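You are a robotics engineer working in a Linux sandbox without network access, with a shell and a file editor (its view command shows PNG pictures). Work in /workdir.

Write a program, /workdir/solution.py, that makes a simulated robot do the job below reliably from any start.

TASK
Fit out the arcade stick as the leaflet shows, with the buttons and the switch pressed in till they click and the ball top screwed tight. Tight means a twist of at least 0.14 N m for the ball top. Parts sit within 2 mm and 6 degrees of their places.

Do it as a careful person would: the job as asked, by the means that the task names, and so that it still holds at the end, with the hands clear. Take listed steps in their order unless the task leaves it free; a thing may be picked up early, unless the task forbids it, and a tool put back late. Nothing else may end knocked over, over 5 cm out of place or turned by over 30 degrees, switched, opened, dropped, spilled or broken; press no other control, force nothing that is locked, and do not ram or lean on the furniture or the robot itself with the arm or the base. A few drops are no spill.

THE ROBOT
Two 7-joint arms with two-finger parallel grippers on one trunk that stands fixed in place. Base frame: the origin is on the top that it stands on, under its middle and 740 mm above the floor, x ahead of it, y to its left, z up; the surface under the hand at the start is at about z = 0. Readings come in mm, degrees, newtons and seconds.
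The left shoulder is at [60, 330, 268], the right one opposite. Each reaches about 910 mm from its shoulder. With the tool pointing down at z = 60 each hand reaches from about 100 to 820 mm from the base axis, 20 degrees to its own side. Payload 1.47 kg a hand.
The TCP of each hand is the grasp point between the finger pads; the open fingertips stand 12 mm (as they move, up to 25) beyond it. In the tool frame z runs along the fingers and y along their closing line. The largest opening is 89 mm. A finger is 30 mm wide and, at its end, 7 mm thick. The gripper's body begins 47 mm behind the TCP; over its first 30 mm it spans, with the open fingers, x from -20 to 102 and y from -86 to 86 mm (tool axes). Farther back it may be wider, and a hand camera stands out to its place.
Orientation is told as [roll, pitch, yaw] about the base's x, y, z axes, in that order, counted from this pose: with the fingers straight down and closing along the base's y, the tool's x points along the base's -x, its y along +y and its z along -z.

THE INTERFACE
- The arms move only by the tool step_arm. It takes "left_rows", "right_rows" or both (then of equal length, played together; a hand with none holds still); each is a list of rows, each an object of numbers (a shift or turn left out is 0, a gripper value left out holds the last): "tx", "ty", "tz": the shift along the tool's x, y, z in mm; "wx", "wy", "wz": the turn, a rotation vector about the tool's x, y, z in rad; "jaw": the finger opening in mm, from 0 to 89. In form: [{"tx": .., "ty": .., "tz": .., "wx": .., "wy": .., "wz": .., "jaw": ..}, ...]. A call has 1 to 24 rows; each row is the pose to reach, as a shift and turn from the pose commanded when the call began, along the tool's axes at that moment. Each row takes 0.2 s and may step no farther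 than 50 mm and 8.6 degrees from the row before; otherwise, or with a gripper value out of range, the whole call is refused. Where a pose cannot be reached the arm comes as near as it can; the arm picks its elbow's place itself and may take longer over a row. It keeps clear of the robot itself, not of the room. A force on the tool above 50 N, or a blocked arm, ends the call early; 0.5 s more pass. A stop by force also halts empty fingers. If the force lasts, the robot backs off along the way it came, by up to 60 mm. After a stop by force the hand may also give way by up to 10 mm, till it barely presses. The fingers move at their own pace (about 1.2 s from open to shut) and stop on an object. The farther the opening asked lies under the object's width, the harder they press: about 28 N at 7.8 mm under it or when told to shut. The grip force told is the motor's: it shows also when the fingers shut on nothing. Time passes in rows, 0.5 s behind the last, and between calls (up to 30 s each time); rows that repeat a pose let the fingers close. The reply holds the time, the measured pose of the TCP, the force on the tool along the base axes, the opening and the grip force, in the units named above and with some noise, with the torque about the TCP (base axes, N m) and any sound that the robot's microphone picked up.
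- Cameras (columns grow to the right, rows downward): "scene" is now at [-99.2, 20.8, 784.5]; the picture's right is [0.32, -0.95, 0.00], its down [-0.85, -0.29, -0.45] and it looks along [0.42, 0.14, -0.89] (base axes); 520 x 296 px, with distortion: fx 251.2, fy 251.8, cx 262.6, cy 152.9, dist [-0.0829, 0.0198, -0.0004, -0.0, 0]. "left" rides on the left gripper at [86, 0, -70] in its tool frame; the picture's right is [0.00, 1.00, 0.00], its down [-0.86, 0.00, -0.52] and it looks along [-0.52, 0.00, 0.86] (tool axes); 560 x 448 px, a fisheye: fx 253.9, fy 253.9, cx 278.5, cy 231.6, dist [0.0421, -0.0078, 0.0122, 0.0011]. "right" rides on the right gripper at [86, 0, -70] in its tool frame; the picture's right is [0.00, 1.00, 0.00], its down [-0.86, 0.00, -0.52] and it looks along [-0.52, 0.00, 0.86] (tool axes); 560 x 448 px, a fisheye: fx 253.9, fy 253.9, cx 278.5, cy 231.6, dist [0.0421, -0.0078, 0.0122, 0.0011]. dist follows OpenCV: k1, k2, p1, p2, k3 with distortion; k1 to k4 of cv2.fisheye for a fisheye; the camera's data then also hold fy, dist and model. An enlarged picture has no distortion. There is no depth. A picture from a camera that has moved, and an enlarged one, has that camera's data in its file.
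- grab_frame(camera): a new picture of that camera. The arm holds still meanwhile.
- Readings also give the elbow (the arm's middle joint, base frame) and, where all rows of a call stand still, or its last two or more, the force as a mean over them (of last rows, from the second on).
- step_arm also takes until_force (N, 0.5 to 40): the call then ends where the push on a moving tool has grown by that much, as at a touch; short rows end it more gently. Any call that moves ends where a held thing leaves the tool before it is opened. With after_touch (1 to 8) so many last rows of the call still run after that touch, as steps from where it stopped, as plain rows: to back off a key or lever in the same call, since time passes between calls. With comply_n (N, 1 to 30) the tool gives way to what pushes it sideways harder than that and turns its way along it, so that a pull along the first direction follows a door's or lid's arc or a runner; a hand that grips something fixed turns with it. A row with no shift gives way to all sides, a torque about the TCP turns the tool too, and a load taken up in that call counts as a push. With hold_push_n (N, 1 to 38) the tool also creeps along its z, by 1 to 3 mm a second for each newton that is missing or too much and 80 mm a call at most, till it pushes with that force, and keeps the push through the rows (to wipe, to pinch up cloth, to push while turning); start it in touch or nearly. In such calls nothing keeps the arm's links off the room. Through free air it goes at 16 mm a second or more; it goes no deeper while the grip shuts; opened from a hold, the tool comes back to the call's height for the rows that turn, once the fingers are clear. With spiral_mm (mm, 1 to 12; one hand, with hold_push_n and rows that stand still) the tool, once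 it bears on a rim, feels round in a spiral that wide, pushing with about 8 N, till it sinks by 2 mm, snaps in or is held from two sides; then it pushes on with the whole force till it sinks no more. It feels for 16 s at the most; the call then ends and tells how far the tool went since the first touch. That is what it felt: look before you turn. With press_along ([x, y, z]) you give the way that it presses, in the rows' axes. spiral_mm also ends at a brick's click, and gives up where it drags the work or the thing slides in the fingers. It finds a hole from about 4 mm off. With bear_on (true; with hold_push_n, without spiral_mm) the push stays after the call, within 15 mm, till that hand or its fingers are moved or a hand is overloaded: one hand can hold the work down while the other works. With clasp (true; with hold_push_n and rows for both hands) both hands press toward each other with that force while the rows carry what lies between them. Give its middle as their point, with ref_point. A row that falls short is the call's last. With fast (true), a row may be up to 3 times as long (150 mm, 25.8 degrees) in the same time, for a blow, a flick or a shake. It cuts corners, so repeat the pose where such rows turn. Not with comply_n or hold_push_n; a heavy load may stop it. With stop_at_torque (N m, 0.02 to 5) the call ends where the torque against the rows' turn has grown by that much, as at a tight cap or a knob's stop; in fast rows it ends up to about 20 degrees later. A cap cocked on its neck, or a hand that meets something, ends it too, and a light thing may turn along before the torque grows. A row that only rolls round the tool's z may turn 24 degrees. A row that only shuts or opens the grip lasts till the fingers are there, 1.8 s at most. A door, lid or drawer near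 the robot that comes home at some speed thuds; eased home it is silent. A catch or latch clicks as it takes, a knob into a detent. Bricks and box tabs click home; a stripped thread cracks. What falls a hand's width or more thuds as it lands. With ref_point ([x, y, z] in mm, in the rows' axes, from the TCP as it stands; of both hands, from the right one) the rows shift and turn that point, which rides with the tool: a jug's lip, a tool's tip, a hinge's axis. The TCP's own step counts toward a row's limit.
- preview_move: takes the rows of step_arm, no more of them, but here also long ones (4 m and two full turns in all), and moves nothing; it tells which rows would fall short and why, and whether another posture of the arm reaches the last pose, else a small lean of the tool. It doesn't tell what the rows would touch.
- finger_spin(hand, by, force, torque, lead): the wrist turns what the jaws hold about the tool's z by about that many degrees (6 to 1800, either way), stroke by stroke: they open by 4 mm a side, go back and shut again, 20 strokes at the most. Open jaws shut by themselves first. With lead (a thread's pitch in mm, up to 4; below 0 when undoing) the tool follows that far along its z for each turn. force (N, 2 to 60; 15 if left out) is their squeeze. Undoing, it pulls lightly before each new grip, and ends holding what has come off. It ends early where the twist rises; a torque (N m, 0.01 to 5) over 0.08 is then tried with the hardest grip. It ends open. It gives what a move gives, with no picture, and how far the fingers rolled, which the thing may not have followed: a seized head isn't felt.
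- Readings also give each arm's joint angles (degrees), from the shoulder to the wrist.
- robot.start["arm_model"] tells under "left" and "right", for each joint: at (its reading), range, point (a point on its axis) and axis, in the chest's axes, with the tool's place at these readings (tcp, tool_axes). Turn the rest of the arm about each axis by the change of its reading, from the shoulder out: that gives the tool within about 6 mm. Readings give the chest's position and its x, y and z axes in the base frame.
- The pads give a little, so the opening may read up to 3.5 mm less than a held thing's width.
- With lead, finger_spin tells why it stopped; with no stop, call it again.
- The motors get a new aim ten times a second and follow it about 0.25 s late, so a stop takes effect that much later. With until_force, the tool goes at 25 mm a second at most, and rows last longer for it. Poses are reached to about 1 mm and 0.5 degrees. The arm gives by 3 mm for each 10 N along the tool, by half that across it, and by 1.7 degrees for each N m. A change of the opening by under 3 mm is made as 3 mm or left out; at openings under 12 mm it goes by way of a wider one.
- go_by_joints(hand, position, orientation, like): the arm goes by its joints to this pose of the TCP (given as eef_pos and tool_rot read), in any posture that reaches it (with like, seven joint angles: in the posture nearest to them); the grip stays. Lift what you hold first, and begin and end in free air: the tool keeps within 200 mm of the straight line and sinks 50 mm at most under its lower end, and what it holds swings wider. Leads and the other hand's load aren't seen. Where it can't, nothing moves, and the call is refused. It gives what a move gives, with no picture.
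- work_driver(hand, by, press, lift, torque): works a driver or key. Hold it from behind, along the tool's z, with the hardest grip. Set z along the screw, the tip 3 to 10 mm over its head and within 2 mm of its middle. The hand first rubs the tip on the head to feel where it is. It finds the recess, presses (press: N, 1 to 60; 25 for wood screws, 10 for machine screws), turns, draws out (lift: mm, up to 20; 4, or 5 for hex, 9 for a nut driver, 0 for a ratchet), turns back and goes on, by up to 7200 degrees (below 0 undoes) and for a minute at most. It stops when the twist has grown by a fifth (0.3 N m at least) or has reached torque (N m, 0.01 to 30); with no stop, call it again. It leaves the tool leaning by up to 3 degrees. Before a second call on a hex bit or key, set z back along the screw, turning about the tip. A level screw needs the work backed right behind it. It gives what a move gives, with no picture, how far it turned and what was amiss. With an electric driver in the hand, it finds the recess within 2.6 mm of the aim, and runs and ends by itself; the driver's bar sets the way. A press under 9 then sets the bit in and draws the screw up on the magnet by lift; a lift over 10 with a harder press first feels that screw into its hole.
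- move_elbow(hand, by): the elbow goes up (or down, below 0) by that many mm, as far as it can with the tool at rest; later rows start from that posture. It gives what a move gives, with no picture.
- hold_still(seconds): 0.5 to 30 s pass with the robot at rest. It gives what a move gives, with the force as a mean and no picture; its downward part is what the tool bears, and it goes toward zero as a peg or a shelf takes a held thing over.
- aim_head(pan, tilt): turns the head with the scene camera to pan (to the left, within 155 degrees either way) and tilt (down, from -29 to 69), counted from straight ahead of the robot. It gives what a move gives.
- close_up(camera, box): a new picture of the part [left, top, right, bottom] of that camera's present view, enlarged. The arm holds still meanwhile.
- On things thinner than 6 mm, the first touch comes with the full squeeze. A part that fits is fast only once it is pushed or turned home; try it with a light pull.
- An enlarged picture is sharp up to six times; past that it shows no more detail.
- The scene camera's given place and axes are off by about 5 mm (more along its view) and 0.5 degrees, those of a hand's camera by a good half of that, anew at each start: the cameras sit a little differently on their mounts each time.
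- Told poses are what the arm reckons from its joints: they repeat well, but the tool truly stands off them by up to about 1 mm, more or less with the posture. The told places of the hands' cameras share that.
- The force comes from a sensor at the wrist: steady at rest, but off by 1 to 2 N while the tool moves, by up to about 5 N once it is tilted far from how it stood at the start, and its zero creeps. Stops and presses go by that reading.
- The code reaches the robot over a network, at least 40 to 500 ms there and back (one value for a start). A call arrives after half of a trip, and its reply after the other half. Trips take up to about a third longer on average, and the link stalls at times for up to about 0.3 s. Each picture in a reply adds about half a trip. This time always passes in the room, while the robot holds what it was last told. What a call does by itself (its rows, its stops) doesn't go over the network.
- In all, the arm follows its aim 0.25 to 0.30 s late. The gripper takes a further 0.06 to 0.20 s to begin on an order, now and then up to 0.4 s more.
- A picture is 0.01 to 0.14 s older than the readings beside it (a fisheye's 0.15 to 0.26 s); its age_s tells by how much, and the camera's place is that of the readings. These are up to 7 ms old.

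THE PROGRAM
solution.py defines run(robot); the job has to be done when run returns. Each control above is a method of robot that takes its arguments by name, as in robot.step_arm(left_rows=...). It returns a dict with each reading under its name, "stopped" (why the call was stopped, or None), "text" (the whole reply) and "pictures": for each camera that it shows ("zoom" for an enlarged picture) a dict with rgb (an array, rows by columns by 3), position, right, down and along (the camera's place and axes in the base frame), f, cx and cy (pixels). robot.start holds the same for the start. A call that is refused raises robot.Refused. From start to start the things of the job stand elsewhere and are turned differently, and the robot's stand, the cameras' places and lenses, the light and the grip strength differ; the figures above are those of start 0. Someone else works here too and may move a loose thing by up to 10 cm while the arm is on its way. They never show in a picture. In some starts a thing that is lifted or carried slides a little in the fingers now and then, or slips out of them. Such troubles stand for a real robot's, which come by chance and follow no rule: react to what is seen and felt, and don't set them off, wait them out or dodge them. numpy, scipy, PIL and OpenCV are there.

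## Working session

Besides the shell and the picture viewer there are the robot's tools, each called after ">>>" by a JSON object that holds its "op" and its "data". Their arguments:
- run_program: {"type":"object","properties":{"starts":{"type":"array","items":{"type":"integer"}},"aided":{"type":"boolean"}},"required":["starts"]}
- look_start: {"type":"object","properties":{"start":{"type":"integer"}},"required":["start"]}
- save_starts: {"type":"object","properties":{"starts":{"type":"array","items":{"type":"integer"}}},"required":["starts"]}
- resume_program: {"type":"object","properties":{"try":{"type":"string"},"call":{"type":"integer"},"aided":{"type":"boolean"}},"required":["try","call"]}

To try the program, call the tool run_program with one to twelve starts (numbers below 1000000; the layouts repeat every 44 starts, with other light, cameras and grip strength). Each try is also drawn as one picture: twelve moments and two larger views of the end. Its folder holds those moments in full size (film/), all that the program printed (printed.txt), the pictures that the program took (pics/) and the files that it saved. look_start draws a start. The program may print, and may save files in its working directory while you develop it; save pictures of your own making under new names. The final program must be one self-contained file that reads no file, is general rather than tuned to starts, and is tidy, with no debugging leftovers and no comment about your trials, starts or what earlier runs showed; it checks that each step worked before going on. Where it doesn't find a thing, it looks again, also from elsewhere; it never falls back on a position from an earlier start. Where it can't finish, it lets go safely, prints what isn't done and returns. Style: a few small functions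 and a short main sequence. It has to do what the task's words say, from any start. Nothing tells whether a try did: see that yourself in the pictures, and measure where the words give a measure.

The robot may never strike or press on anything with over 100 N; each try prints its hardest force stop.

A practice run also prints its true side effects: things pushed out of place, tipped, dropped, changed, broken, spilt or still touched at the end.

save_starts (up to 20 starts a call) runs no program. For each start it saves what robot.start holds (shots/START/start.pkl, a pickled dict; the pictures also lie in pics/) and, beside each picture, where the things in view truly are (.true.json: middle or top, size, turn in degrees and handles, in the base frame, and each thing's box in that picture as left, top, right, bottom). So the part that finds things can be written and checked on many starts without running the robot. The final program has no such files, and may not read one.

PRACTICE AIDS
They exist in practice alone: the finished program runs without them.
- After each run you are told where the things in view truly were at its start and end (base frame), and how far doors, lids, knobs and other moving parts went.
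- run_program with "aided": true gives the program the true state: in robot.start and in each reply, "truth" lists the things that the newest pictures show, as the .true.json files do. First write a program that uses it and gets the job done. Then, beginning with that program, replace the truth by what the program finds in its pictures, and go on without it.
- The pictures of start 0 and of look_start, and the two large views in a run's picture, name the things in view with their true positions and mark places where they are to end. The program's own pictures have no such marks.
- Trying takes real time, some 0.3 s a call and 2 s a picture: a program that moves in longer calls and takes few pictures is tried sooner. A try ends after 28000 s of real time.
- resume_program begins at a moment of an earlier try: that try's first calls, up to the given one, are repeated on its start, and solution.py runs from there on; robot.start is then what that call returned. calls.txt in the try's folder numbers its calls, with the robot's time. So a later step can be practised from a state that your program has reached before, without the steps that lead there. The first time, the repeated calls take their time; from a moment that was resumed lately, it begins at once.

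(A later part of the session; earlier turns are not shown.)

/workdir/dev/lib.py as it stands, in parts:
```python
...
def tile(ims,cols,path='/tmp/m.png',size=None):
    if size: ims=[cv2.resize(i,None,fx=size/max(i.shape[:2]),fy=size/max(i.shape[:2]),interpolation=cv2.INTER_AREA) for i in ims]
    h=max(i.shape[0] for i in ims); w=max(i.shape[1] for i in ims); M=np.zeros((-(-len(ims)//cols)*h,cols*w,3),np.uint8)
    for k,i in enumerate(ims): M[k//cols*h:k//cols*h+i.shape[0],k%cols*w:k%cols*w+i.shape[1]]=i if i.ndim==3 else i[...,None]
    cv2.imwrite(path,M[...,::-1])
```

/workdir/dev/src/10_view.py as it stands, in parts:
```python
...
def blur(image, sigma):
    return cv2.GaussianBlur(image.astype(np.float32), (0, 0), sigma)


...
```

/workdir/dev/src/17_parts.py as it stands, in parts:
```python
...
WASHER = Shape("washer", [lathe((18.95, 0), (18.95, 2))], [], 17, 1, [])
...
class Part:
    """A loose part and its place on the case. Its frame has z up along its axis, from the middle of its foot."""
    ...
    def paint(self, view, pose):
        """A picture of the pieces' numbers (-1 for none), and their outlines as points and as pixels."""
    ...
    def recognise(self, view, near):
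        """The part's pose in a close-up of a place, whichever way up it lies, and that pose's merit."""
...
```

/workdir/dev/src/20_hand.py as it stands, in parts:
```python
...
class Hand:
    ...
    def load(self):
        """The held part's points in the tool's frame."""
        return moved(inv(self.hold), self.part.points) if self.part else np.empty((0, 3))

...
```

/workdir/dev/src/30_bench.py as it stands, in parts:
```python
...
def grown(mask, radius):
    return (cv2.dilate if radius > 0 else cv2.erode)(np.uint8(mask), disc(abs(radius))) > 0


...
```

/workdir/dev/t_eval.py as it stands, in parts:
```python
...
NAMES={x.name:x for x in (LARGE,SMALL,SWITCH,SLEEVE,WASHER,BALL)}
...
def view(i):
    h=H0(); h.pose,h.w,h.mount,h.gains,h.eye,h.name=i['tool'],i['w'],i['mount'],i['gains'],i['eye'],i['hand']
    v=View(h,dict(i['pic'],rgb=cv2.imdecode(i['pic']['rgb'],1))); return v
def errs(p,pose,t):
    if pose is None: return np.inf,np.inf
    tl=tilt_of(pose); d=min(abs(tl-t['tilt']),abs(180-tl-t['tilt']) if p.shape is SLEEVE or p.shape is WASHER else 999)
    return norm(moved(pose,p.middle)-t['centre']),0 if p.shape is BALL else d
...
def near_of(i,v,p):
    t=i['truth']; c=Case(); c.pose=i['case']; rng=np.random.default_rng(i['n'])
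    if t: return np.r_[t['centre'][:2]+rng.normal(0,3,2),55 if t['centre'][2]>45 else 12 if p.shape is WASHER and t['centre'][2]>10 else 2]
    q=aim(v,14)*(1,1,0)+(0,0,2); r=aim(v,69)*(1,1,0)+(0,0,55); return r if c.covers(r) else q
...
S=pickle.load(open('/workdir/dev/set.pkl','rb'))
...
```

```bash
cd /workdir && cat dev/src/70_fit.py; cat dev/x_dbg.py dev/x_ids.py dev/x_cfg.py dev/t_eval.py dev/t_set.py
```

```text
# ---------------------------------------------------------------- fitting the parts

LEAFLET = [(SWITCH, "purple", SLOT),
           *((SMALL, colour, hole) for colour, hole in zip(("white", "orange", "white"), SMALL_HOLES)),
           *((LARGE, colour, hole) for colour, hole in zip(("blue", "red", "yellow", "green"), FAR_HOLES)),
           *((LARGE, colour, hole) for colour, hole in zip(("yellow", "green", "blue", "red"), NEAR_HOLES)),
           (SLEEVE, "black", SHAFT), (WASHER, "black", SHAFT), (BALL, "red", SHAFT)]
SEATS = {"sleeve": 52.5, "washer": PANEL, "ball": 84.4}
FIRST_TURN = range(20, 201, 20)
TIGHT = 0.2  # N m


def mouth(job, part, yaw=0):
    """The part's pose as it begins to go into its hole or onto the shaft."""
    return job.case.pose @ shift(*part.place, SHAFT_TOP if part.place == SHAFT else PANEL) @ turn(z=yaw)


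def approaches(job, hand):
    """The ways to offer the held part to its place, as (cost, hand, the tool's pose, the part's yaw)."""
    for yaw in range(0, 360, 180 if hand.part.shape is SWITCH else 15):
        tool = mouth(job, hand.part, yaw) @ hand.hold
        if hand.part.shape is BALL and any(hand.solve(tool @ turn(z=angle)) is None for angle in FIRST_TURN):
            continue
        outward = tool[:2, 0] @ (tool - job.case.pose)[:2, 3]
        yield crowding(job.bench, moved(tool, gripper(50)) + (0, 0, 5)) + hand.strain(tool) - outward / 8, hand, tool, yaw


def feed(hand, goal):
    """Lowers the held part to a goal, feeling round for the way where it catches."""
    for _ in range(3):
        hand.move(goal, stride=3, until_force=5)
        if hand.pose[2, 3] < goal[2, 3] + 2:
            return
        hand.step([{}] * 3, hold_push_n=8, spiral_mm=4)
        goal = shift(z=goal[2, 3] - hand.pose[2, 3]) @ hand.pose
    raise Trouble("it does not go in")


def put_in_hole(hand, tool):
    tips = moved(tool, gripper(round(hand["grip_width"])))[:, 2].min() - PANEL
    feed(hand, shift(z=(3 if hand.part.shape is SWITCH else 9.5) - tips) @ tool)
    let_go(hand)


def put_on_sleeve(hand, tool):
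    feed(hand, shift(z=-38) @ tool)
    let_go(hand)


def put_on_washer(hand, tool):
    """Lowers the washer gently, as it would tip in the fingers: where it catches, it is offered a little aside."""
    for aside in [(0, 0, 0), *lathe((1, 0), (1.8, 0), count=7)[[0, 3, 6, 2, 5, 1, 4, 7, 10, 13, 9, 12, 8, 11]]]:
        hand.move(shift(*aside) @ shift(z=-5) @ tool, until_force=5)
        if hand.move(shift(*aside) @ shift(z=-14) @ tool, stride=0.7, until_force=2):
            hand.move(shift(z=-18) @ hand.pose, stride=2, until_force=3)
            return let_go(hand)
    raise Trouble("it does not go over the sleeve")


def put_on_ball(hand, tool):
    """Starts the ball on its thread, and tries it with a light pull."""
    hand.move(shift(z=-6) @ tool, stride=1, until_force=3)
    hand.step([{}] * 3, hold_push_n=6, spiral_mm=2)
    hand.step([{"wz": np.radians(angle)} for angle in FIRST_TURN], hold_push_n=5)
    start = hand.pose
    hand.move(shift(z=5) @ start, stride=0.7, until_force=9)
    if hand.pose[2, 3] > start[2, 3] + 4:
        raise Trouble("its thread does not take")
    let_go(hand)


def put_in_place(job, hand):
    """Takes the held part over its place, measures both anew, and puts it in or on."""
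    part = hand.part
    _, _, yaw = job.first_reached(approaches(job, hand))
    if job.case.follow(hand.look()) > 5:
        job.bench.update()
        _, _, yaw = job.first_reached(approaches(job, hand))
        job.case.follow(hand.look())
    look_at_load(hand)
    if not is_in_line(part, hand.hold):
        raise Trouble("it has turned in the fingers")
    tool = mouth(job, part, yaw) @ hand.hold
    part.offered_by, hand.clicked = hand, False
    hand.move(shift(z=6) @ tool)
    check_grip(hand)
    part.last_seen = np.r_[mouth(job, part)[:2, 3], PANEL]
    {"sleeve": put_on_sleeve, "washer": put_on_washer, "ball": put_on_ball}.get(part.shape.name, put_in_hole)(hand, tool)


def touch_down(hand, point, opening):
    """Feels for the top of a part with the fingertips; gives how far over the point it lies."""
    x, y, _ = hand.pose[:3, 0]
    touch = shift(*point) @ turn(z=np.degrees(np.arctan2(-y, -x))) @ shift(z=fingertip(opening)) @ DOWN
    hand.move(shift(z=max(20, hand.pose[2, 3] - touch[2, 3] + 12)) @ touch)
    hand.jaw(opening)
    hand.move(shift(z=-4) @ touch, stride=3, until_force=4)
    return hand.pose[2, 3] - touch[2, 3]


def height_over_seat(job, hand, part):
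    """Looks how far above its seat on the shaft a part is."""
    rise(hand)
    hand.jaw(OPEN)
    seat = job.case.pose @ shift(*SHAFT, SEATS[part.shape.name])
    view = hand.look(moved(seat, part.middle), 36)
    fits = (part.refine([view], shift(z=height) @ seat, SLIPS[0], hand.pose) for height in (0, 3, 6))
    pose, share = max(fits, key=lambda result: result[1])
    if share < 0.3:
        raise Trouble("it is not on the shaft")
    return pose[2, 3] - seat[2, 3]


def press_home(job, hand, part):
    """Presses a button or the switch till it clicks."""
    if not -3 < touch_down(hand, moved(mouth(job, part), (0, 0, 8)), 0) < 5:
        raise Trouble("it does not sit in its opening")
    for force in (18, 25, 33):
        if not hand.clicked:
            hand.step([{}] * 6, hold_push_n=force)
    if not hand.clicked:
        raise Trouble("it does not click in")


def screw_tight(job, hand, part):
    """Turns the ball on its thread till it is tight."""
    height = height_over_seat(job, hand, part)
    x, y, _ = hand.pose[:3, 0]
    centre = job.case.pose @ shift(*SHAFT, SEATS["ball"] + height + BALL.waist)
    hand.move(shift(*centre[:3, 3]) @ turn(z=np.degrees(np.arctan2(-y, -x))) @ shift(z=18) @ DOWN, until_force=8)
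    for _ in range(8):
        stopped = hand.note(hand.robot.finger_spin(hand=hand.name, by=1800, force=25, torque=TIGHT, lead=1))
        if stopped:
            break
    if "torque" not in str(stopped):
        raise Trouble("it does not get tight")


def fasten(job, part):
    """Makes a part that was put in its place fast there, and checks that it is."""
    hand, part.offered_by = part.offered_by, None
    if part.place != SHAFT:
        press_home(job, hand, part)
    else:
        if part.shape is BALL:
            screw_tight(job, hand, part)
        if part.shape is WASHER:
            touch_down(hand, (*mouth(job, part)[:2, 3], PANEL + 2), 22)
        if height_over_seat(job, hand, part) > 3:
            raise Trouble("it is not all the way down")
    rise(hand)
    job.case.openings.pop(part.place, None)
    job.bench.update()


def bring_to_place(job, part):
    """Picks the part up and puts it in its place; from a hold that does not allow this, sets it down more upright."""
    hand = pick_up(job, part)
    if part.shape is BALL and is_in_line(part, hand.hold):
        show_ball(job, hand)
    if is_in_line(part, hand.hold):
        put_in_place(job, hand)
    else:
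        set_down(job, hand)


def recover(job):
    """Puts down what the hands still hold, and lifts them clear; what slipped is sought right below."""
    for hand in job.hands:
        try:
            if hand.part:
                check_grip(hand)
                set_down(job, hand)
        except Trouble:
            held, part, hand.part = grips_load(hand), hand.part, None
            below = hand.pose[:3, 3] * (1, 1, 0)
            part.last_seen = below + (0, 0, PANEL * job.case.covers(below))
            if held:
                hand.move(shift(z=-hand.pose[2, 3]) @ hand.pose, until_force=3)
                hand.jaw(hand["grip_width"] + SPARE)
        rise(hand)


def fit_part(job, part):
    for _ in range(12):
        try:
            if not part.offered_by:
                bring_to_place(job, part)
            if part.offered_by:
                return fasten(job, part)
        except Trouble as trouble:
            print(f"{part}: {trouble}")
            recover(job)
    raise Trouble("it has failed too often")


def run(robot):
    job, parts = Job(robot), [Part(*entry) for entry in LEAFLET]
    try:
        survey(job)
        while parts:
            fit_part(job, parts[0])
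            parts.pop(0)
        for hand in job.hands:
            rise(hand, 200)
            job.park(hand)
        print("The stick is fitted out.")
    except (Trouble, Lost) as trouble:
        print(f"Stopped, as {trouble}. Not done: {', '.join(map(str, parts))}")


import pickle, time, traceback
LOG, LINES, POSES = [], [], []
np.set_printoptions(precision=1, suppress=True, linewidth=170)
def say(*a): LINES.append(' '.join(map(str, a)))
def wrap(owner, name, after=None, before=None):
    space = owner if isinstance(owner, dict) else None
    f = space[name] if space else getattr(owner, name)
    def g(*a, **k):
        if before: before(*a, **k)
        try: r = f(*a, **k)
        except Trouble as e:
            if not hasattr(e, 'said'): e.said = say('  !', JOB[0].hands[0].robot.n, name, str(e)[:160])
            raise
        if after: after(r, *a, **k)
        return r
    if space: space[name] = g
    else: setattr(owner, name, g)
def mark(p, pose, tag): POSES.append((len(LOG)-1, p.shape.name, p.colour, pose, tag))
def err(robot, p, pose):
    m = moved(pose, p.middle); c = [t for t in robot.truth if 'centre' in t]
    if not c: return ''
    t = min(c, key=lambda t: norm(m-t['centre'])); return f"{m-t['centre']} tilt {t.get('tilt', 0)}"
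def pp(T): return f'{T[:3,3]} t{tilt_of(T):.1f}'
class Spy:
    def __init__(s, robot): s.r, s.start, s.Refused, s.n, s.truth = robot, robot.start, robot.Refused, 0, []
    def __getattr__(s, name):
        def call(**k):
            s.n += 1
            if s.n > BUDGET: raise KeyboardInterrupt
            r = getattr(s.r, name)(**k)
            s.truth = r.get('truth') or s.truth
            if name in ('step_arm', 'finger_spin', 'go_by_joints'):
                h = k.get('hand') or ('left' if 'left_rows' in k else 'right')
                o = {a: b for a, b in k.items() if a not in ('left_rows', 'right_rows', 'hand', 'position', 'orientation', 'like')}
                if o or r['stopped'] or r.get('heard'):
                    say('   ', s.n, name[:4], o, np.array(r[h+'_eef_pos']), 'F', np.array(r[h+'_contact_force']), 'w', r[h+'_grip_width'], (r['stopped'] or '')[:60], r.get('heard') or '')
                if name == 'finger_spin': say('     ', r['text'].split('head pan')[-1].replace('\n', ' ')[:400])
                if 'like' in k and np.abs(np.subtract(k['like'], r[h+'_joint angles'])).max() > 20: say('    posture', s.n, np.array(k['like']), r[h+'_joint angles'])
            return r
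        return call
G = globals()
def _look(v, h, *a):
    LOG.append((('call', h.robot.n), h.name, v.picture, h.pose, h['grip_width'], dict(mount=h.mount, gains=h.gains, hold=h.hold if h.part else None, part=str(CUR[0]), truth=h.robot.truth, case=JOB[0].case.pose)))
CUR, JOB = [None], [None]
wrap(Hand, 'look', _look)
wrap(Job, '__init__', lambda r, j, *a: JOB.__setitem__(0, j))
_swing = Hand.swing
def swing(h, joints, pose=None):
    try: return _swing(h, joints, pose)
    except NoWay as e:
        say('  ~ swing', h.robot.n, h.name, str(e)[:15], np.round(h['joint angles']), '->', np.round(joints), h.forward(joints)[0][:3,3]); raise
Hand.swing = swing
wrap(G, 'fit_part', before=lambda j, p: (CUR.__setitem__(0, p), say(f'== {p} call {j.hands[0].robot.n} t={max(h.reading["t"] for h in j.hands):.0f}')))
wrap(G, 'survey', lambda r, j: say('survey', j.hands[0].robot.n, pp(j.case.pose)))
wrap(G, 'inspect', lambda r, j, p, s, m: say('  inspect', j.hands[0].robot.n, s, r and r[0].hand.name+' '+pp(r[1])))
wrap(Part, 'recognise', lambda r, p, *a: (say('   merit', p, f'{r[1]:.2f}'), mark(p, r[0], 'rec %.2f' % r[1])))
wrap(Part, 'confirm', lambda r, p, a, b, q: (say('  confirm', b.hand.robot.n, pp(r), 'moved', (r-q)[:3,3], 'err', err(b.hand.robot, p, r)), mark(p, r, 'conf')))
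wrap(G, 'pick_up', lambda h, j, p: setattr(p, 'picks', getattr(p, 'picks', 0)+1) or say('  picked', h.robot.n, h.name, 'hold', pp(h.hold), 'lean %.0f' % (180-tilt_of(h.pose)), 'w', h['grip_width']))
_before = [None]
wrap(G, 'look_at_load', lambda r, h: (say('  load', h.robot.n, 'foot moved', (inv(h.hold)-inv(_before[0]))[:3,3], 'turn', spin_of(inv(h.hold)@_before[0]), 'err', err(h.robot, h.part, h.pose@inv(h.hold))), mark(h.part, h.pose@inv(h.hold), 'load')), lambda h: _before.__setitem__(0, h.hold))
wrap(Case, 'follow', lambda r, c, v: say('  case', c.pose[:2,3], f'{spin_of(c.pose)[2]:.2f} moved {r:.1f}'))
for _n in ('set_down', 'bring_to_place', 'fasten'): wrap(G, _n)
SHARES = []
wrap(Part, 'refine', lambda r, *a: SHARES.append(r))
wrap(G, 'height_over_seat', lambda r, j, h, p: (say('  seat', h.robot.n, '%.1f' % r, 'shares', ['%.2f' % s for _, s in SHARES[-3:]]), mark(p, max(SHARES[-3:], key=lambda e: e[1])[0], 'seat')))
wrap(G, 'show_ball', lambda r, j, h: say('  shown', h.robot.n, pp(h.hold)))
wrap(Part, 'with_bore', lambda r, p, v, q: p.shape is BALL and (say('  bore', None if r is q else '%.1f off' % np.degrees(np.arccos(min(1, r[:3,2]@q[:3,2]))), 'tilt %.0f' % tilt_of(r), err(v.hand.robot, p, r)), mark(p, r, 'bore')))
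wrap(G, 'touch_down', lambda r, *a: say('  touch %.1f' % r))
wrap(Hand, 'move', lambda r, h, pose, *a, **k: r or h.reading['stopped'] or say('  ! short', h.robot.n, h.name, pose[:3,3], h.pose[:3,3]))
_run, T0 = run, time.time()
def finish(robot, t0):
    say('calls', robot.n, 'cpu %.0f' % (time.process_time()-t0), 'wall %.0f' % (time.time()-T0))
    open('log.txt', 'w').write('\n'.join(LINES)+'\n')
    pickle.dump((LOG, dict(robot.start), POSES), open('views.pkl', 'wb'))
def run(robot):
    robot, t0 = Spy(robot), time.process_time()
    n = IDS.get(round(robot.start['left_eef_pos'][0])+1000*round(robot.start['right_eef_pos'][1]))
    if n in CFG:
        fp = G['fit_part']; keys = [(LEAFLET[i][0].name, LEAFLET[i][2]) for i in CFG[n]]
        G['fit_part'] = lambda j, p: fp(j, p) if (p.shape.name, p.place) in keys else True
    try: _run(robot)
    except KeyboardInterrupt: print('budget')
    except Exception: print(traceback.format_exc()[-1500:])
    finish(robot, t0)

IDS = {-80629: 0, -262628: 1, -376612: 2, -508538: 3, -117443: 4, -128590: 5, -5578: 6, -172606: 7, 77069: 8, -164634: 9, -302612: 10, -154573: 11, -119630: 12, -206572: 13, -268542: 14, -657610: 15, -436538: 16, -178565: 17, -431539: 18, -269491: 19}

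CFG = {}
BUDGET = 1100
# t_eval.py shapes(comma) [runpattern]: recognition regression
import os; os.environ['OMP_NUM_THREADS']='1'; os.environ['OPENBLAS_NUM_THREADS']='1'
exec(open('/workdir/dev/t_rec.py').read().split("if __name__")[0])
cv2.setNumThreads(1)
import re
from multiprocessing import Pool
NAMES={x.name:x for x in (LARGE,SMALL,SWITCH,SLEEVE,WASHER,BALL)}
class H0:
    def __getitem__(s,k): return s.w
def view(i):
    h=H0(); h.pose,h.w,h.mount,h.gains,h.eye,h.name=i['tool'],i['w'],i['mount'],i['gains'],i['eye'],i['hand']
    v=View(h,dict(i['pic'],rgb=cv2.imdecode(i['pic']['rgb'],1))); return v
def errs(p,pose,t):
    if pose is None: return np.inf,np.inf
    tl=tilt_of(pose); d=min(abs(tl-t['tilt']),abs(180-tl-t['tilt']) if p.shape is SLEEVE or p.shape is WASHER else 999)
    return norm(moved(pose,p.middle)-t['centre']),0 if p.shape is BALL else d
def aim(v,z):
    ray=v.pose[:3,:3]@[(v.rgb.shape[1]/2-v.picture['cx'])/v.picture['f'],(v.rgb.shape[0]/2-v.picture['cy'])/v.picture['f'],1]; o=v.pose[:3,3]
    return o+ray*(z-o[2])/ray[2]
def near_of(i,v,p):
    t=i['truth']; c=Case(); c.pose=i['case']; rng=np.random.default_rng(i['n'])
    if t: return np.r_[t['centre'][:2]+rng.normal(0,3,2),55 if t['centre'][2]>45 else 12 if p.shape is WASHER and t['centre'][2]>10 else 2]
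    q=aim(v,14)*(1,1,0)+(0,0,2); r=aim(v,69)*(1,1,0)+(0,0,55); return r if c.covers(r) else q
def one(k):
    i=S[k]; p=Part(NAMES[i['shape']],i['colour'],None); v=view(i); t=i['truth']; out=dict(k=k); t0=time.time()
    if i['w']<60: return None
    pose,m=p.recognise(v,near_of(i,v,p)); out.update(merit=m,pose=pose,time=time.time()-t0)
    if t:
        out['err']=errs(p,pose,t); j=S[k+1] if k+1<len(S) else None
        if j and j['run']==i['run'] and j['w']<60 and j['truth'] and norm(np.subtract(j['truth']['centre'],t['centre']))<2 and j['shape']==i['shape'] and out['err'][0]<8 and out['err'][1]<15:
            try: q=p.confirm(v,view(j),p.squared(pose)); out['conf']=errs(p,q,t); out['q']=q
            except Trouble: out['conf']=(np.inf,np.inf); out['q']=p.squared(pose)
    return out
S=pickle.load(open('/workdir/dev/set.pkl','rb'))
if __name__=='__main__':
    want=sys.argv[1].split(','); pat=sys.argv[2] if len(sys.argv)>2 else ''
    ks=[k for k,i in enumerate(S) if (i['shape'].split()[0] in want or i['colour']=='white' and 'white' in want) and re.search(pat,i['run'])]
    with Pool(2) as P: R=[r for r in P.map(one,ks,4) if r]
    ims=[]
    for sh in sorted({(S[r['k']]['shape'],S[r['k']]['colour']=='white') for r in R}):
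        A=[r for r in R if (S[r['k']]['shape'],S[r['k']]['colour']=='white')==sh]; pos=[r for r in A if 'err' in r]; neg=[r for r in A if 'err' not in r]; C=[r for r in pos if 'conf' in r]
        q=lambda x,ps=(10,50,90): np.percentile(np.nan_to_num(x,posinf=99),ps).round(2) if len(x) else []
        bad=[r for r in pos if r['merit']<0.72 or r['err'][0]>6 or r['err'][1]>12]; fp=[r for r in neg if r['merit']>0.55]; cb=[r for r in C if r['conf'][0]>2.5 or r['conf'][1]>5]
        print(sh,f'pos {len(pos)} bad {len(bad)} merit',q([r['merit'] for r in pos]),'err',q([r['err'][0] for r in pos],(50,90)),q([r['err'][1] for r in pos],(50,90)),f'| neg {len(neg)}',np.sort([r['merit'] for r in neg])[-4:],f'| conf {len(C)} bad {len(cb)}',q([r['conf'][0] for r in C],(50,90)),q([r['conf'][1] for r in C],(50,90)),'t %.1f'%np.mean([r['time'] for r in A]))
        for r,kind in [(r,'P') for r in bad]+[(r,'N') for r in fp if sh[0]!='ball']+[(r,'C') for r in cb]:
            k=r['k']+(kind=='C'); i=S[k]; p=Part(NAMES[i['shape']],i['colour'],None); v=view(i); pose=r['q'] if kind=='C' else r['pose']
            txt=f"{kind}{k} "+('%.1f %.0f'%r['conf'] if kind=='C' else '%.2f'%r['merit']+(' %.1f %.0f'%r['err'] if kind=='P' else ''))
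            ims.append(draw(v,p,shift(z=-999) if pose is None else pose,txt,210,40))
    if ims: tile(ims[:35],7)
# builds /tmp/set.pkl: close-ups of loose parts with truth. items: dict(run,n,view data,part,truth or None,kind)
exec(open('/workdir/dev/lib.py').read())
NAMES={x.name:x for x in (LARGE,SMALL,SWITCH,SLEEVE,WASHER,BALL)}
TR={'large button':'large arcade button','small button':'small arcade button','switch':'rocker switch','sleeve':'shaft sleeve','washer':'dust washer','ball':'ball top'}
def items(pattern):
    for path in sorted(glob.glob(f'/workdir/runs/{pattern}/views.pkl')):
        H,V,s=load(path); prev=None
        for v in V:
            if v.picture.get('model')=='fisheye' or not v.x or v.x['part']=='None' or v.x['hold'] is not None or not v.x['truth']: continue
            col,name=v.x['part'][4:].split(' ',1); v.hand.mount=v.x['mount']; v.hand.gains=v.x['gains']
            if v.pose[2,2]>-0.25 : continue
            best=None
            for t in v.x['truth']:
                if t.get('name')!=TR[name] or 'centre' not in t: continue
                c=np.array(t['centre'],float); u=v.pixels(c); d=norm(u-np.divide(v.rgb.shape[1::-1],2))/v.scale(c)
                if d<28 and c[2]<80 and (best is None or d<best[0]):
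                    if 'button' in name:
                        x,y=u.astype(int); L=v.tints[max(y-40,0):y+40,max(x-40,0):x+40].ravel(); seen=COLOURS[np.bincount(L).argmax()]
                        if (seen in('tray','white','table'))!=(col=='white') or col!='white' and seen!=col: continue
                    best=d,t
            case=v.x['case']; t=best and best[1]
            if t and name in('sleeve','washer','ball') and norm(moved(case,(*SHAFT,0))[:2]-t['centre'][:2])<3: continue
            pic=dict(v.picture,rgb=cv2.imencode('.png',v.picture['rgb'])[1])
            yield dict(run=path.split('/')[-2],n=v.tag[1],hand=v.hand.name,pic=pic,tool=v.tool,w=v.opening,mount=v.x['mount'],gains=v.x['gains'],case=case,shape=name,colour=col,truth=t,eye=v.hand.eye)
if __name__=='__main__':
    import os
    S=pickle.load(open('/workdir/dev/set.pkl','rb')) if os.path.exists('/workdir/dev/set.pkl') else []
    for pat in sys.argv[1:]:
        new=list(items(pat+'_start*')); runs={i['run'] for i in new}; S=[i for i in S if i['run'] not in runs]+new
    pickle.dump(S,open('/workdir/dev/set.pkl','wb'))
    from collections import Counter
    print(sorted(Counter((i['shape'],i['colour']=='white',bool(i['truth']),i['w']>60) for i in S).items())); print(next(i['truth'] for i in S if i['truth'] and i['shape']=='sleeve'))
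```

```bash
cd /workdir && cat dev/t_rec.py dev/lib.py dev/t_mask.py dev/t_raw.py dev/ed.py dev/build.sh; time python dev/t_eval.py sleeve,washer,white
```

```text
exec(open('/workdir/dev/lib.py').read())
def prep(path):
    H,V,s=load(path); c=Case(); c.find([v for v in V if v.tag=='calib'][:1])
    for h in H.values():
        h.gains=white_balance([v for v in V if v.hand is h and v.tag=='survey'])
        c.pose,sh=fit(c,[v for v in V if v.hand is h and v.tag=='calib'],c.pose,[5,5,0,0,0,2,3,3,4,.4,.4,.4],[10,5,2,1])
    return H,V,c
SH={'large':LARGE,'small':SMALL,'rocke':SWITCH,'shaft':SLEEVE,'dust ':WASHER,'ball ':BALL}
def part_of(v):
    sh=SH[v.tag[2][:5]]
    if sh in (LARGE,SMALL) if False else sh is LARGE or sh is SMALL:
        L=v.labels[230:330,230:330].ravel(); col=COLOURS[np.bincount(L).argmax()]
    else: col={'switch':'purple','ball':'red'}.get(sh.name,'black')
    return Part(sh,col,None)
def draw(v,part,pose,txt='',size=260,crop=130):
    im=v.picture['rgb'].copy(); P,N=part.outline(v,pose)
    for u in v.pixels(moved(pose,P)): cv2.circle(im,tuple(np.int32(u*16)),16,(0,255,255),-1,shift=4)
    im=cv2.resize(im[crop:-crop,crop:-crop],(size,size),interpolation=cv2.INTER_AREA); cv2.putText(im,txt,(2,12),0,.45,(255,255,0)); return im
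def tilt_of(T): return np.degrees(np.arccos(np.clip(T[2,2],-1,1)))
def oblique(v,P):
    r=v.pose[:3,3]-P; return np.degrees(np.arccos(r[2]/norm(r)))
if __name__=='__main__':
  ims=[]; rng=np.random.default_rng(0); store=[]; pat=sys.argv[1] if len(sys.argv)>1 else ''
  for n in (4,16,17,10):
    H,V,c=prep(f'runs/017_start{n}/views.pkl'); t=time.time()
    G={}
    for v in V:
        if v.tag[0]=='part' and pat in v.tag[2] and oblique(v,v.tag[3])>14: G.setdefault(v.tag[1],[]).append(v)
    for k,vs in G.items():
        p=part_of(vs[0]); P=vs[0].tag[3]; R=[p.recognise(v,P*[1,1,0]+rng.normal(size=3)*[4,4,0]+[0,0,12 if p.shape is WASHER else 2]) for v in vs]
        if any(r[0] is None for r in R): print(n,p,'NONE',[r[1] for r in R]); continue
        try: J=p.confirm(vs[0],vs[-1],R[0][0])
        except Trouble: print(n,p,'NOT CONFIRMED'); J=R[0][0]
        m=moved(J,p.middle); sh=min(r[1] for r in R)
        if sh<.7 or (max(abs(tilt_of(j)-vs[0].tag[4]) for j in [J]+[r[0] for r in R])>4 and p.shape is not BALL) or pat: 
            print(n,str(p)[4:16],vs[0].tag[4],'J t%.1f'%(tilt_of(J)),(m-P).round(1),*['| %.2f t%.0f %.1f'%(r[1],tilt_of(r[0]),moved(r[0],p.middle)[2]-m[2]) for r in R])
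            ims+=[draw(v,p,r[0],f'{n} {r[1]:.2f}') for v,r in zip(vs[:2],R)]
    print(n,len(G),time.time()-t)
  tile(ims[:18],6)
import glob,pickle,sys,json,time
sys.path.insert(0,'/workdir/dev')
from tr import things
exec(''.join(open(f).read() for f in sorted(glob.glob('/workdir/dev/src/*.py'))),globals())
np.set_printoptions(precision=2,suppress=True,linewidth=170)
class Fake:
    Refused=KeyError
    def __init__(s,start): s.start=start
def load(path):
    log,start=pickle.load(open(path,'rb'))[:2]; R=Fake(start); H={n:Hand(R,n) for n in ('right','left')}; V=[]
    for tag,n,pic,pose,w,*x in log:
        v=View(H[n],pic); v.x=x[0] if x else {}
        if x and v.x['gains'] is not None: H[n].gains,H[n].mount=v.x['gains'],v.x['mount']
        v.tag,v.tool,v.opening,v.told=tag,pose,w,camera_pose(pose,pic); V.append(v)
    return H,V,start
def start_views(n):
    start=pickle.load(open(f'/workdir/shots/{n}/start.pkl','rb')); R=Fake(start); H={k:Hand(R,k) for k in ('right','left')}
    return H,[View(H[k],start['pictures'][k]) for k in H]
def tile(ims,cols,path='/tmp/m.png',size=None):
    if size: ims=[cv2.resize(i,None,fx=size/max(i.shape[:2]),fy=size/max(i.shape[:2]),interpolation=cv2.INTER_AREA) for i in ims]
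    h=max(i.shape[0] for i in ims); w=max(i.shape[1] for i in ims); M=np.zeros((-(-len(ims)//cols)*h,cols*w,3),np.uint8)
    for k,i in enumerate(ims): M[k//cols*h:k//cols*h+i.shape[0],k%cols*w:k%cols*w+i.shape[1]]=i if i.ndim==3 else i[...,None]
    cv2.imwrite(path,M[...,::-1])
# t_mask.py run SHAPE colour calls...: pictures with masks
exec(open('/workdir/dev/lib.py').read())
H,V,s=load(f'/workdir/runs/{sys.argv[1]}/views.pkl'); ims=[]; p=Part(eval(sys.argv[2]),sys.argv[3],None); ms=[]
for n in map(int,sys.argv[4:]):
    v=min(V,key=lambda v:abs(v.tag[1]-n)); im=v.picture['rgb'].copy(); cv2.putText(im,str(v.tag[1]),(4,34),0,1.2,(255,255,0),3); ims.append(im); ms.append(np.uint8(255*p.mask(v)))
tile(ims+ms,len(ims),size=min(1500//len(ims),300))
# t_raw.py run size cols calls...: raw pictures
exec(open('/workdir/dev/lib.py').read())
H,V,s=load(f'/workdir/runs/{sys.argv[1]}/views.pkl'); ims=[]
for n in map(int,sys.argv[4:]):
    v=min(V,key=lambda v:abs(v.tag[1]-n)); im=v.picture['rgb'].copy(); cv2.putText(im,str(v.tag[1]),(4,24),0,.8,(255,255,0),2); ims.append(im)
tile(ims,int(sys.argv[3]),size=int(sys.argv[2]))
import glob
def sub(a,b,f=None):
    fs=[g for g in glob.glob('/workdir/dev/src/*.py')+['/workdir/dev/x_dbg.py'] if a in open(g).read() and (f is None or f in g)]
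    assert len(fs)==1,(fs,a); s=open(fs[0]).read(); assert s.count(a)==1,(s.count(a),a); open(fs[0],'w').write(s.replace(a,b))
def func(name,text,f=None):
    """replace a whole top-level function or method"""
    import re
    pat=re.compile(r'^( *)def '+name+r'\(.*?\n(?=\n*(?:\Z|(?!\1 )[ ]*\S))',re.S|re.M)
    fs=[g for g in glob.glob('/workdir/dev/src/*.py') if pat.search(open(g).read()) and (f is None or f in g)]
    assert len(fs)==1,(fs,name); s=open(fs[0]).read(); assert len(pat.findall(s))==1,name
    open(fs[0],'w').write(pat.sub(lambda m:text.lstrip('\n'),s))
#!/bin/bash
# build.sh [extra files]: library + extras -> solution.py
cd /workdir; cat dev/src/*.py "$@" > solution.py; python -m py_compile solution.py && wc -l solution.py
('sleeve', False) pos 40 bad 7 merit [0.65 0.87 1.  ] err [1.49 5.19] [1.76 6.74] | neg 36 [0.6  0.64 0.65 0.66] | conf 33 bad 7 [ 0.95 99.  ] [ 1.13 99.  ] t 0.4
('small button', True) pos 33 bad 11 merit [0.3  0.84 0.99] err [ 1.49 22.01] [ 1.27 15.11] | neg 2 [0.   0.27] | conf 22 bad 8 [ 1.07 99.  ] [ 1.41 99.  ] t 0.6
('washer', False) pos 15 bad 3 merit [0.26 0.79 0.9 ] err [ 2.01 20.39] [ 2.81 12.5 ] | neg 32 [0.11 0.12 0.13 0.16] | conf 12 bad 1 [0.97 1.35] [2.15 4.  ] t 0.2
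real	0m43.466s
user	1m18.847s
sys	0m4.270s
```

View /tmp/m.png

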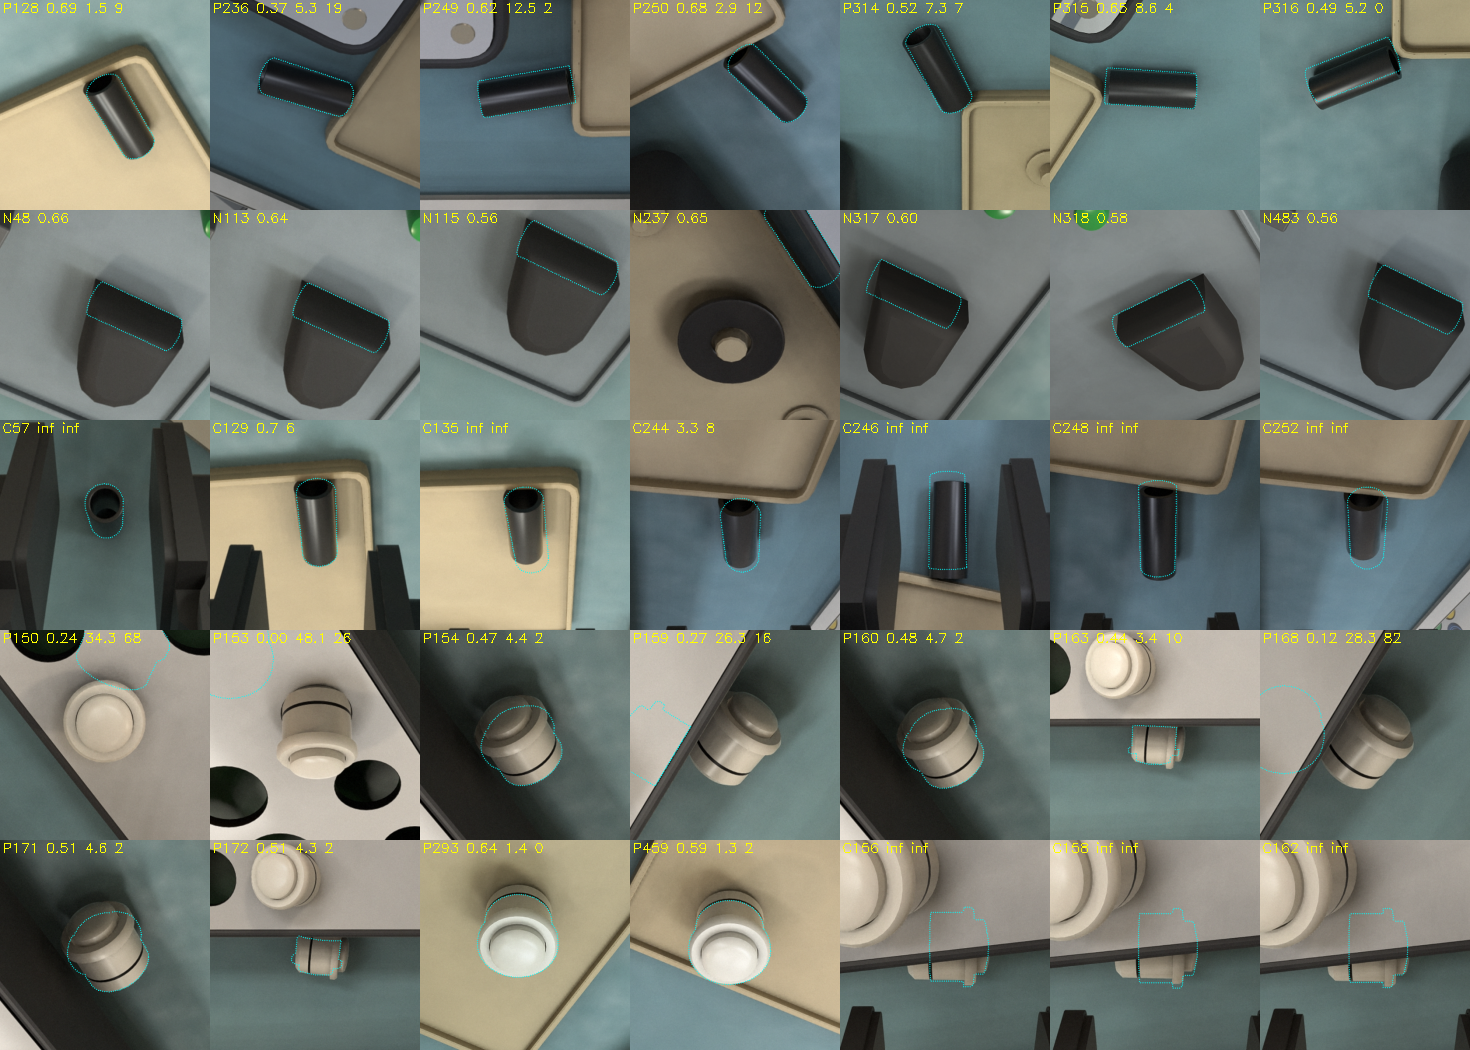

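```bash
cd /workdir && cat > dev/t_stat.py <<'EOF'
exec(open('/workdir/dev/t_eval.py').read().split("if __name__=='__main__':\n    want")[0])
def gt(k):
    i=S[k]; t=i['truth']; p=Part(NAMES[i['shape']],i['colour'],None); v=view(i)
    if i['w']<60: return None
    pose,m=p.recognise(v,near_of(i,v,p)); e=errs(p,pose,t)
    return k,pose,m,e,t.get('yaw'),t['tilt'],None if pose is None else np.degrees(np.arctan2(pose[1,2],pose[0,2]))
if __name__=='__main__':
    ks=[k for k,i in enumerate(S) if i['truth'] and (i['shape'] in('sleeve','washer') or i['colour']=='white')]
    with Pool(2) as P: R=[r for r in P.map(gt,ks,4) if r]
    pickle.dump(R,open('/tmp/gt.pkl','wb'))
    for r in R:
        if r[5]>30 and r[2]>.7: print(r[0],S[r[0]]['shape'],'%.2f'%r[2],np.round(r[3],1),r[4],r[5],'%.0f'%r[6])
    print(S[ks[0]]['truth'])
EOF
python dev/t_stat.py | tail -32
```

```text
0 sleeve 0.74 [1.  1.8] 0.0 90 91
2 sleeve 0.78 [1.3 2.4] 41.0 180 15
4 sleeve 0.81 [0.8 1.1] 41.0 180 27
17 sleeve 0.97 [3.  1.9] -88.0 90 -178
66 sleeve 0.80 [1.5 3. ] 0.0 90 -88
68 sleeve 0.79 [1.3 2.8] 37.0 180 26
80 sleeve 0.96 [1.9 1.2] -88.0 90 -178
130 sleeve 0.96 [3.3 2. ] -4.0 90 -94
132 sleeve 0.95 [2.4 0.3] -4.0 90 -94
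134 sleeve 0.79 [2.5 4.6] -4.0 90 -90
155 small button 0.91 [1.5 1.3] -179.0 84 85
157 small button 0.98 [2.2 1.5] -179.0 84 86
161 small button 0.91 [1.7 1.4] -179.0 84 85
164 small button 0.94 [1.2 0.5] -179.0 84 85
166 small button 0.83 [1.3 0.6] -179.0 84 85
169 small button 0.99 [2.2 1.5] -179.0 84 86
173 small button 0.94 [0.9 1.3] -179.0 84 85
175 small button 0.94 [1.3 0.4] -179.0 84 85
242 sleeve 0.75 [2.7 2.8] -169.0 90 -81
243 sleeve 0.72 [1.3 3.5] -169.0 90 -81
245 sleeve 0.80 [3.3 8. ] -169.0 90 -77
247 sleeve 0.99 [1.2 0.6] -169.0 90 101
251 sleeve 0.81 [3.4 1.4] -169.0 90 101
253 sleeve 0.98 [1.  0.6] -169.0 90 -79
255 sleeve 0.96 [1.5 2.3] 150.0 90 61
323 sleeve 0.97 [0.7 0.5] -64.0 90 -154
{'name': 'shaft sleeve', 'centre': [347.0, 313.0, 6.0], 'size': [13.0, 13.0, 31.0], 'yaw': 0.0, 'tilt': 90, 'foot_top_z': [-2.0, 14.0]}
```

```bash
cd /workdir && grep -h -B6 -A3 "left the tool" runs/02[012]_start*/log.txt | cut -c1-170 | grep -E "picked|left the|==" | head -30
```

```text
  picked 119 left hold [ 0.5  0.1 46.1] t179.9 lean 0 w 12.3
    120 go_b {} [463.7 280.1 157.4] F [-0.5 -3.2 -0.4] w 0.0 stopped (left hand): the held thing left the tool; the comma thud
    133 go_b {} [512.  189.7 264.1] F [0.  0.3 0.1] w 10.0 stopped (left hand): the held thing left the tool; the comma thud
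  picked 339 left hold [ 0.4  0.  42.3] t179.8 lean 0 w 26.4
    345 step {} [406.7  97.5 102.8] F [-0.1  0.3  0.5] w 15.1 stopped in row 2 (left hand): the held thing left the tool;  
  picked 551 right hold [ 5.6  0.  45.2] t179.9 lean 0 w 12.0
    552 go_b {} [325.6   2.8 154.8] F [0.4 0.5 0.3] w 0.0 stopped (right hand): the held thing left the tool; the comm 
```

```bash
cd /workdir && cat > dev/t_stat2.py <<'EOF'
exec(open('/workdir/dev/t_eval.py').read().split("if __name__=='__main__':\n    want")[0])
import matplotlib; matplotlib.use('Agg'); import matplotlib.pyplot as plt
R=pickle.load(open('/tmp/gt.pkl','rb')); fig,ax=plt.subplots(2,3,figsize=(16,10)); rng=np.random.default_rng(0)
for k,pose,m,e,*_ in R:
    i=S[k]; p=Part(NAMES[i['shape']],i['colour'],None); v=view(i)
    if e[0]>4 or e[1]>8 or m<.7 or p.shape is WASHER: continue
    ins=p.paint(v,pose)[0]>=0; a=grown(ins,-10); b=grown(ins,50)&~grown(ins,10)
    L=np.log(blur(v.rgb,1.3)*v.hand.gains+2); rg,bg=L[...,0]-L[...,1],L[...,2]-L[...,1]; val=v.rgb.max(axis=2); lv=np.log(val+2)-np.log(np.percentile(val,75))
    row=ax[int(p.colour=='white')]
    for msk,c in ((b,'c'),(a,'r')):
        idx=rng.choice(np.flatnonzero(msk),250); f=lambda x:x.ravel()[idx]
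        row[0].plot(f(rg),f(bg),c+'.',ms=1); row[1].plot(f(rg),f(lv),c+'.',ms=1); row[2].plot(f(bg),f(lv),c+'.',ms=1)
for row in ax:
    row[0].set(xlim=(-.5,.5),ylim=(-.6,.4),xlabel='rg',ylabel='bg'); row[1].set(xlim=(-.5,.5),xlabel='rg',ylabel='lv'); row[2].set(xlim=(-.6,.4),xlabel='bg',ylabel='lv')
    for a in row: a.grid()
plt.tight_layout(); plt.savefig('/tmp/m.png',dpi=85)
EOF
python dev/t_stat2.py
```

```text
Traceback (most recent call last):
  File "/workdir/dev/t_stat2.py", line 2, in <module>
    import matplotlib; matplotlib.use('Agg'); import matplotlib.pyplot as plt
    ^^^^^^^^^^^^^^^^^
ModuleNotFoundError: No module named 'matplotlib'
```

View /tmp/m.png

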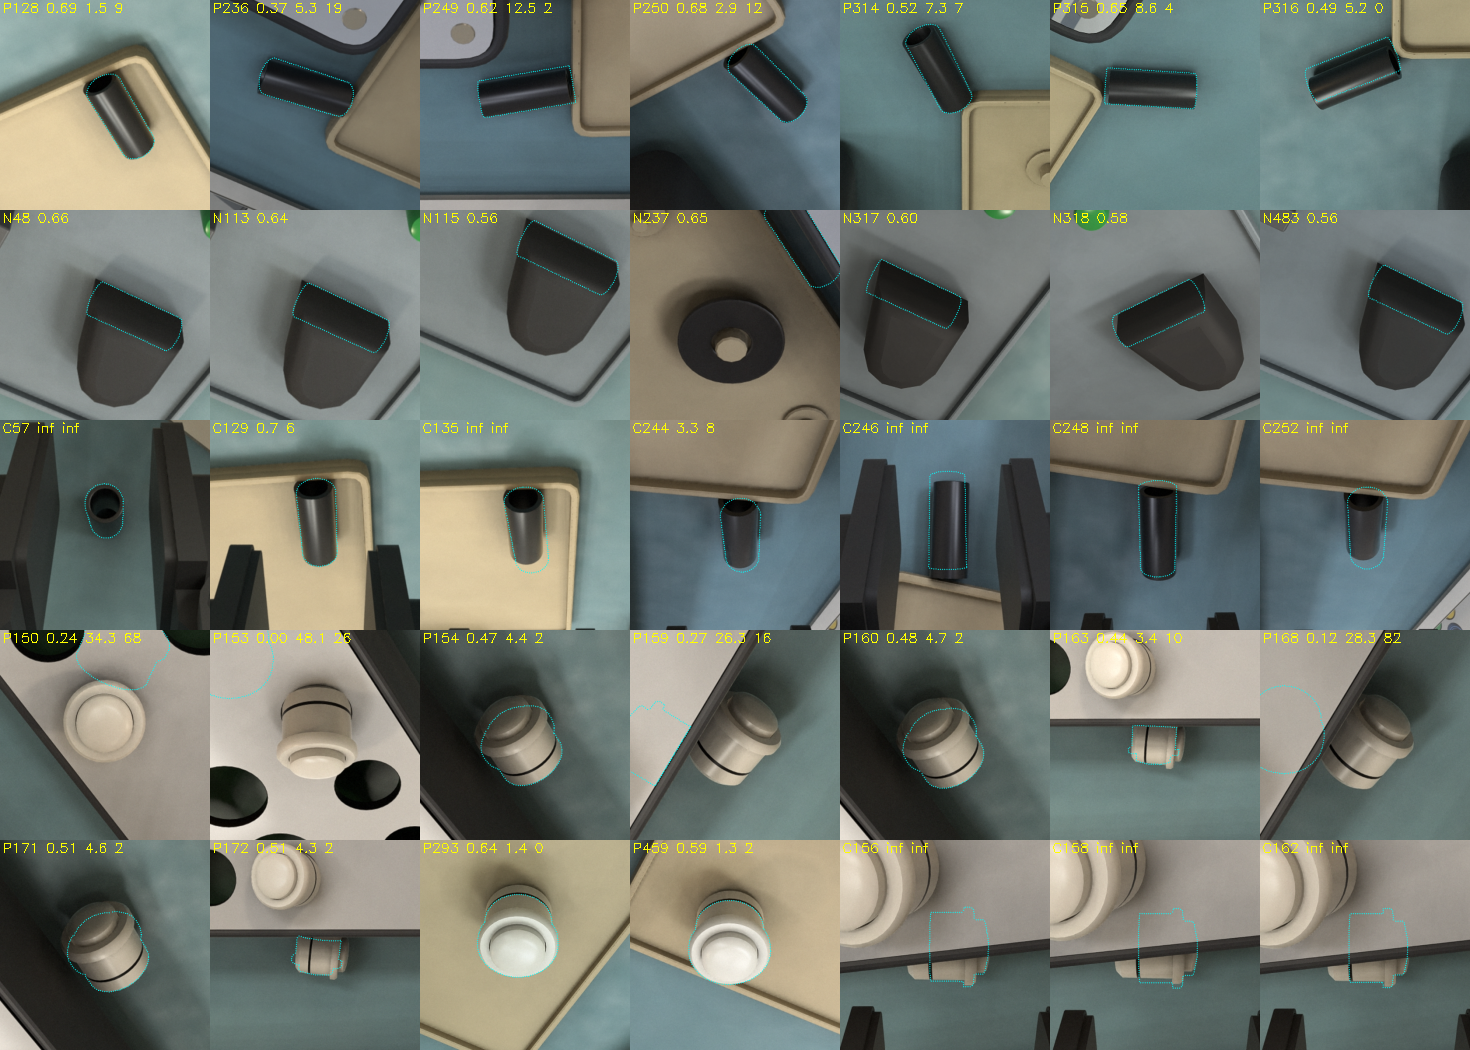

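```bash
cd /workdir && cat > dev/t_stat2.py <<'EOF'
exec(open('/workdir/dev/t_eval.py').read().split("if __name__=='__main__':\n    want")[0])
R=pickle.load(open('/tmp/gt.pkl','rb')); rng=np.random.default_rng(0); W=400
ims=[np.full((W,W,3),255,np.uint8) for _ in range(6)]
lim=dict(rg=(-.5,.5),bg=(-.6,.4),lv=(-3,1))
def px(n,x): return np.clip((x-lim[n][0])/(lim[n][1]-lim[n][0])*W,0,W-1).astype(int)
pairs=[('rg','bg'),('rg','lv'),('bg','lv')]
for j,im in enumerate(ims):
    a,b=pairs[j%3]
    for t in np.linspace(*lim[a],11): im[:,px(a,t)]=(150 if abs(t)<1e-6 else 225)
    for t in np.linspace(*lim[b],11 if b!='lv' else 9): im[W-1-px(b,t)]=(150 if abs(t)<1e-6 else 225)
    cv2.putText(im,f'{a} {b}',(4,14),0,.5,(0,0,0))
for k,pose,m,e,*_ in R:
    i=S[k]; p=Part(NAMES[i['shape']],i['colour'],None); v=view(i)
    if e[0]>4 or e[1]>8 or m<.7 or p.shape is WASHER: continue
    ins=p.paint(v,pose)[0]>=0; a=grown(ins,-10); b=grown(ins,50)&~grown(ins,10)
    L=np.log(blur(v.rgb,1.3)*v.hand.gains+2); val=v.rgb.max(axis=2)
    F=dict(rg=L[...,0]-L[...,1],bg=L[...,2]-L[...,1],lv=np.log(val+2)-np.log(np.percentile(val,75)))
    for msk,c in ((b,(0,160,200)),(a,(255,0,0))):
        idx=rng.choice(np.flatnonzero(msk),400)
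        for j,(x,y) in enumerate(pairs): ims[j+3*(p.colour=='white')][W-1-px(y,F[y].ravel()[idx]),px(x,F[x].ravel()[idx])]=c
tile(ims,3)
EOF
python dev/t_stat2.py
```

```text
(no output)
```

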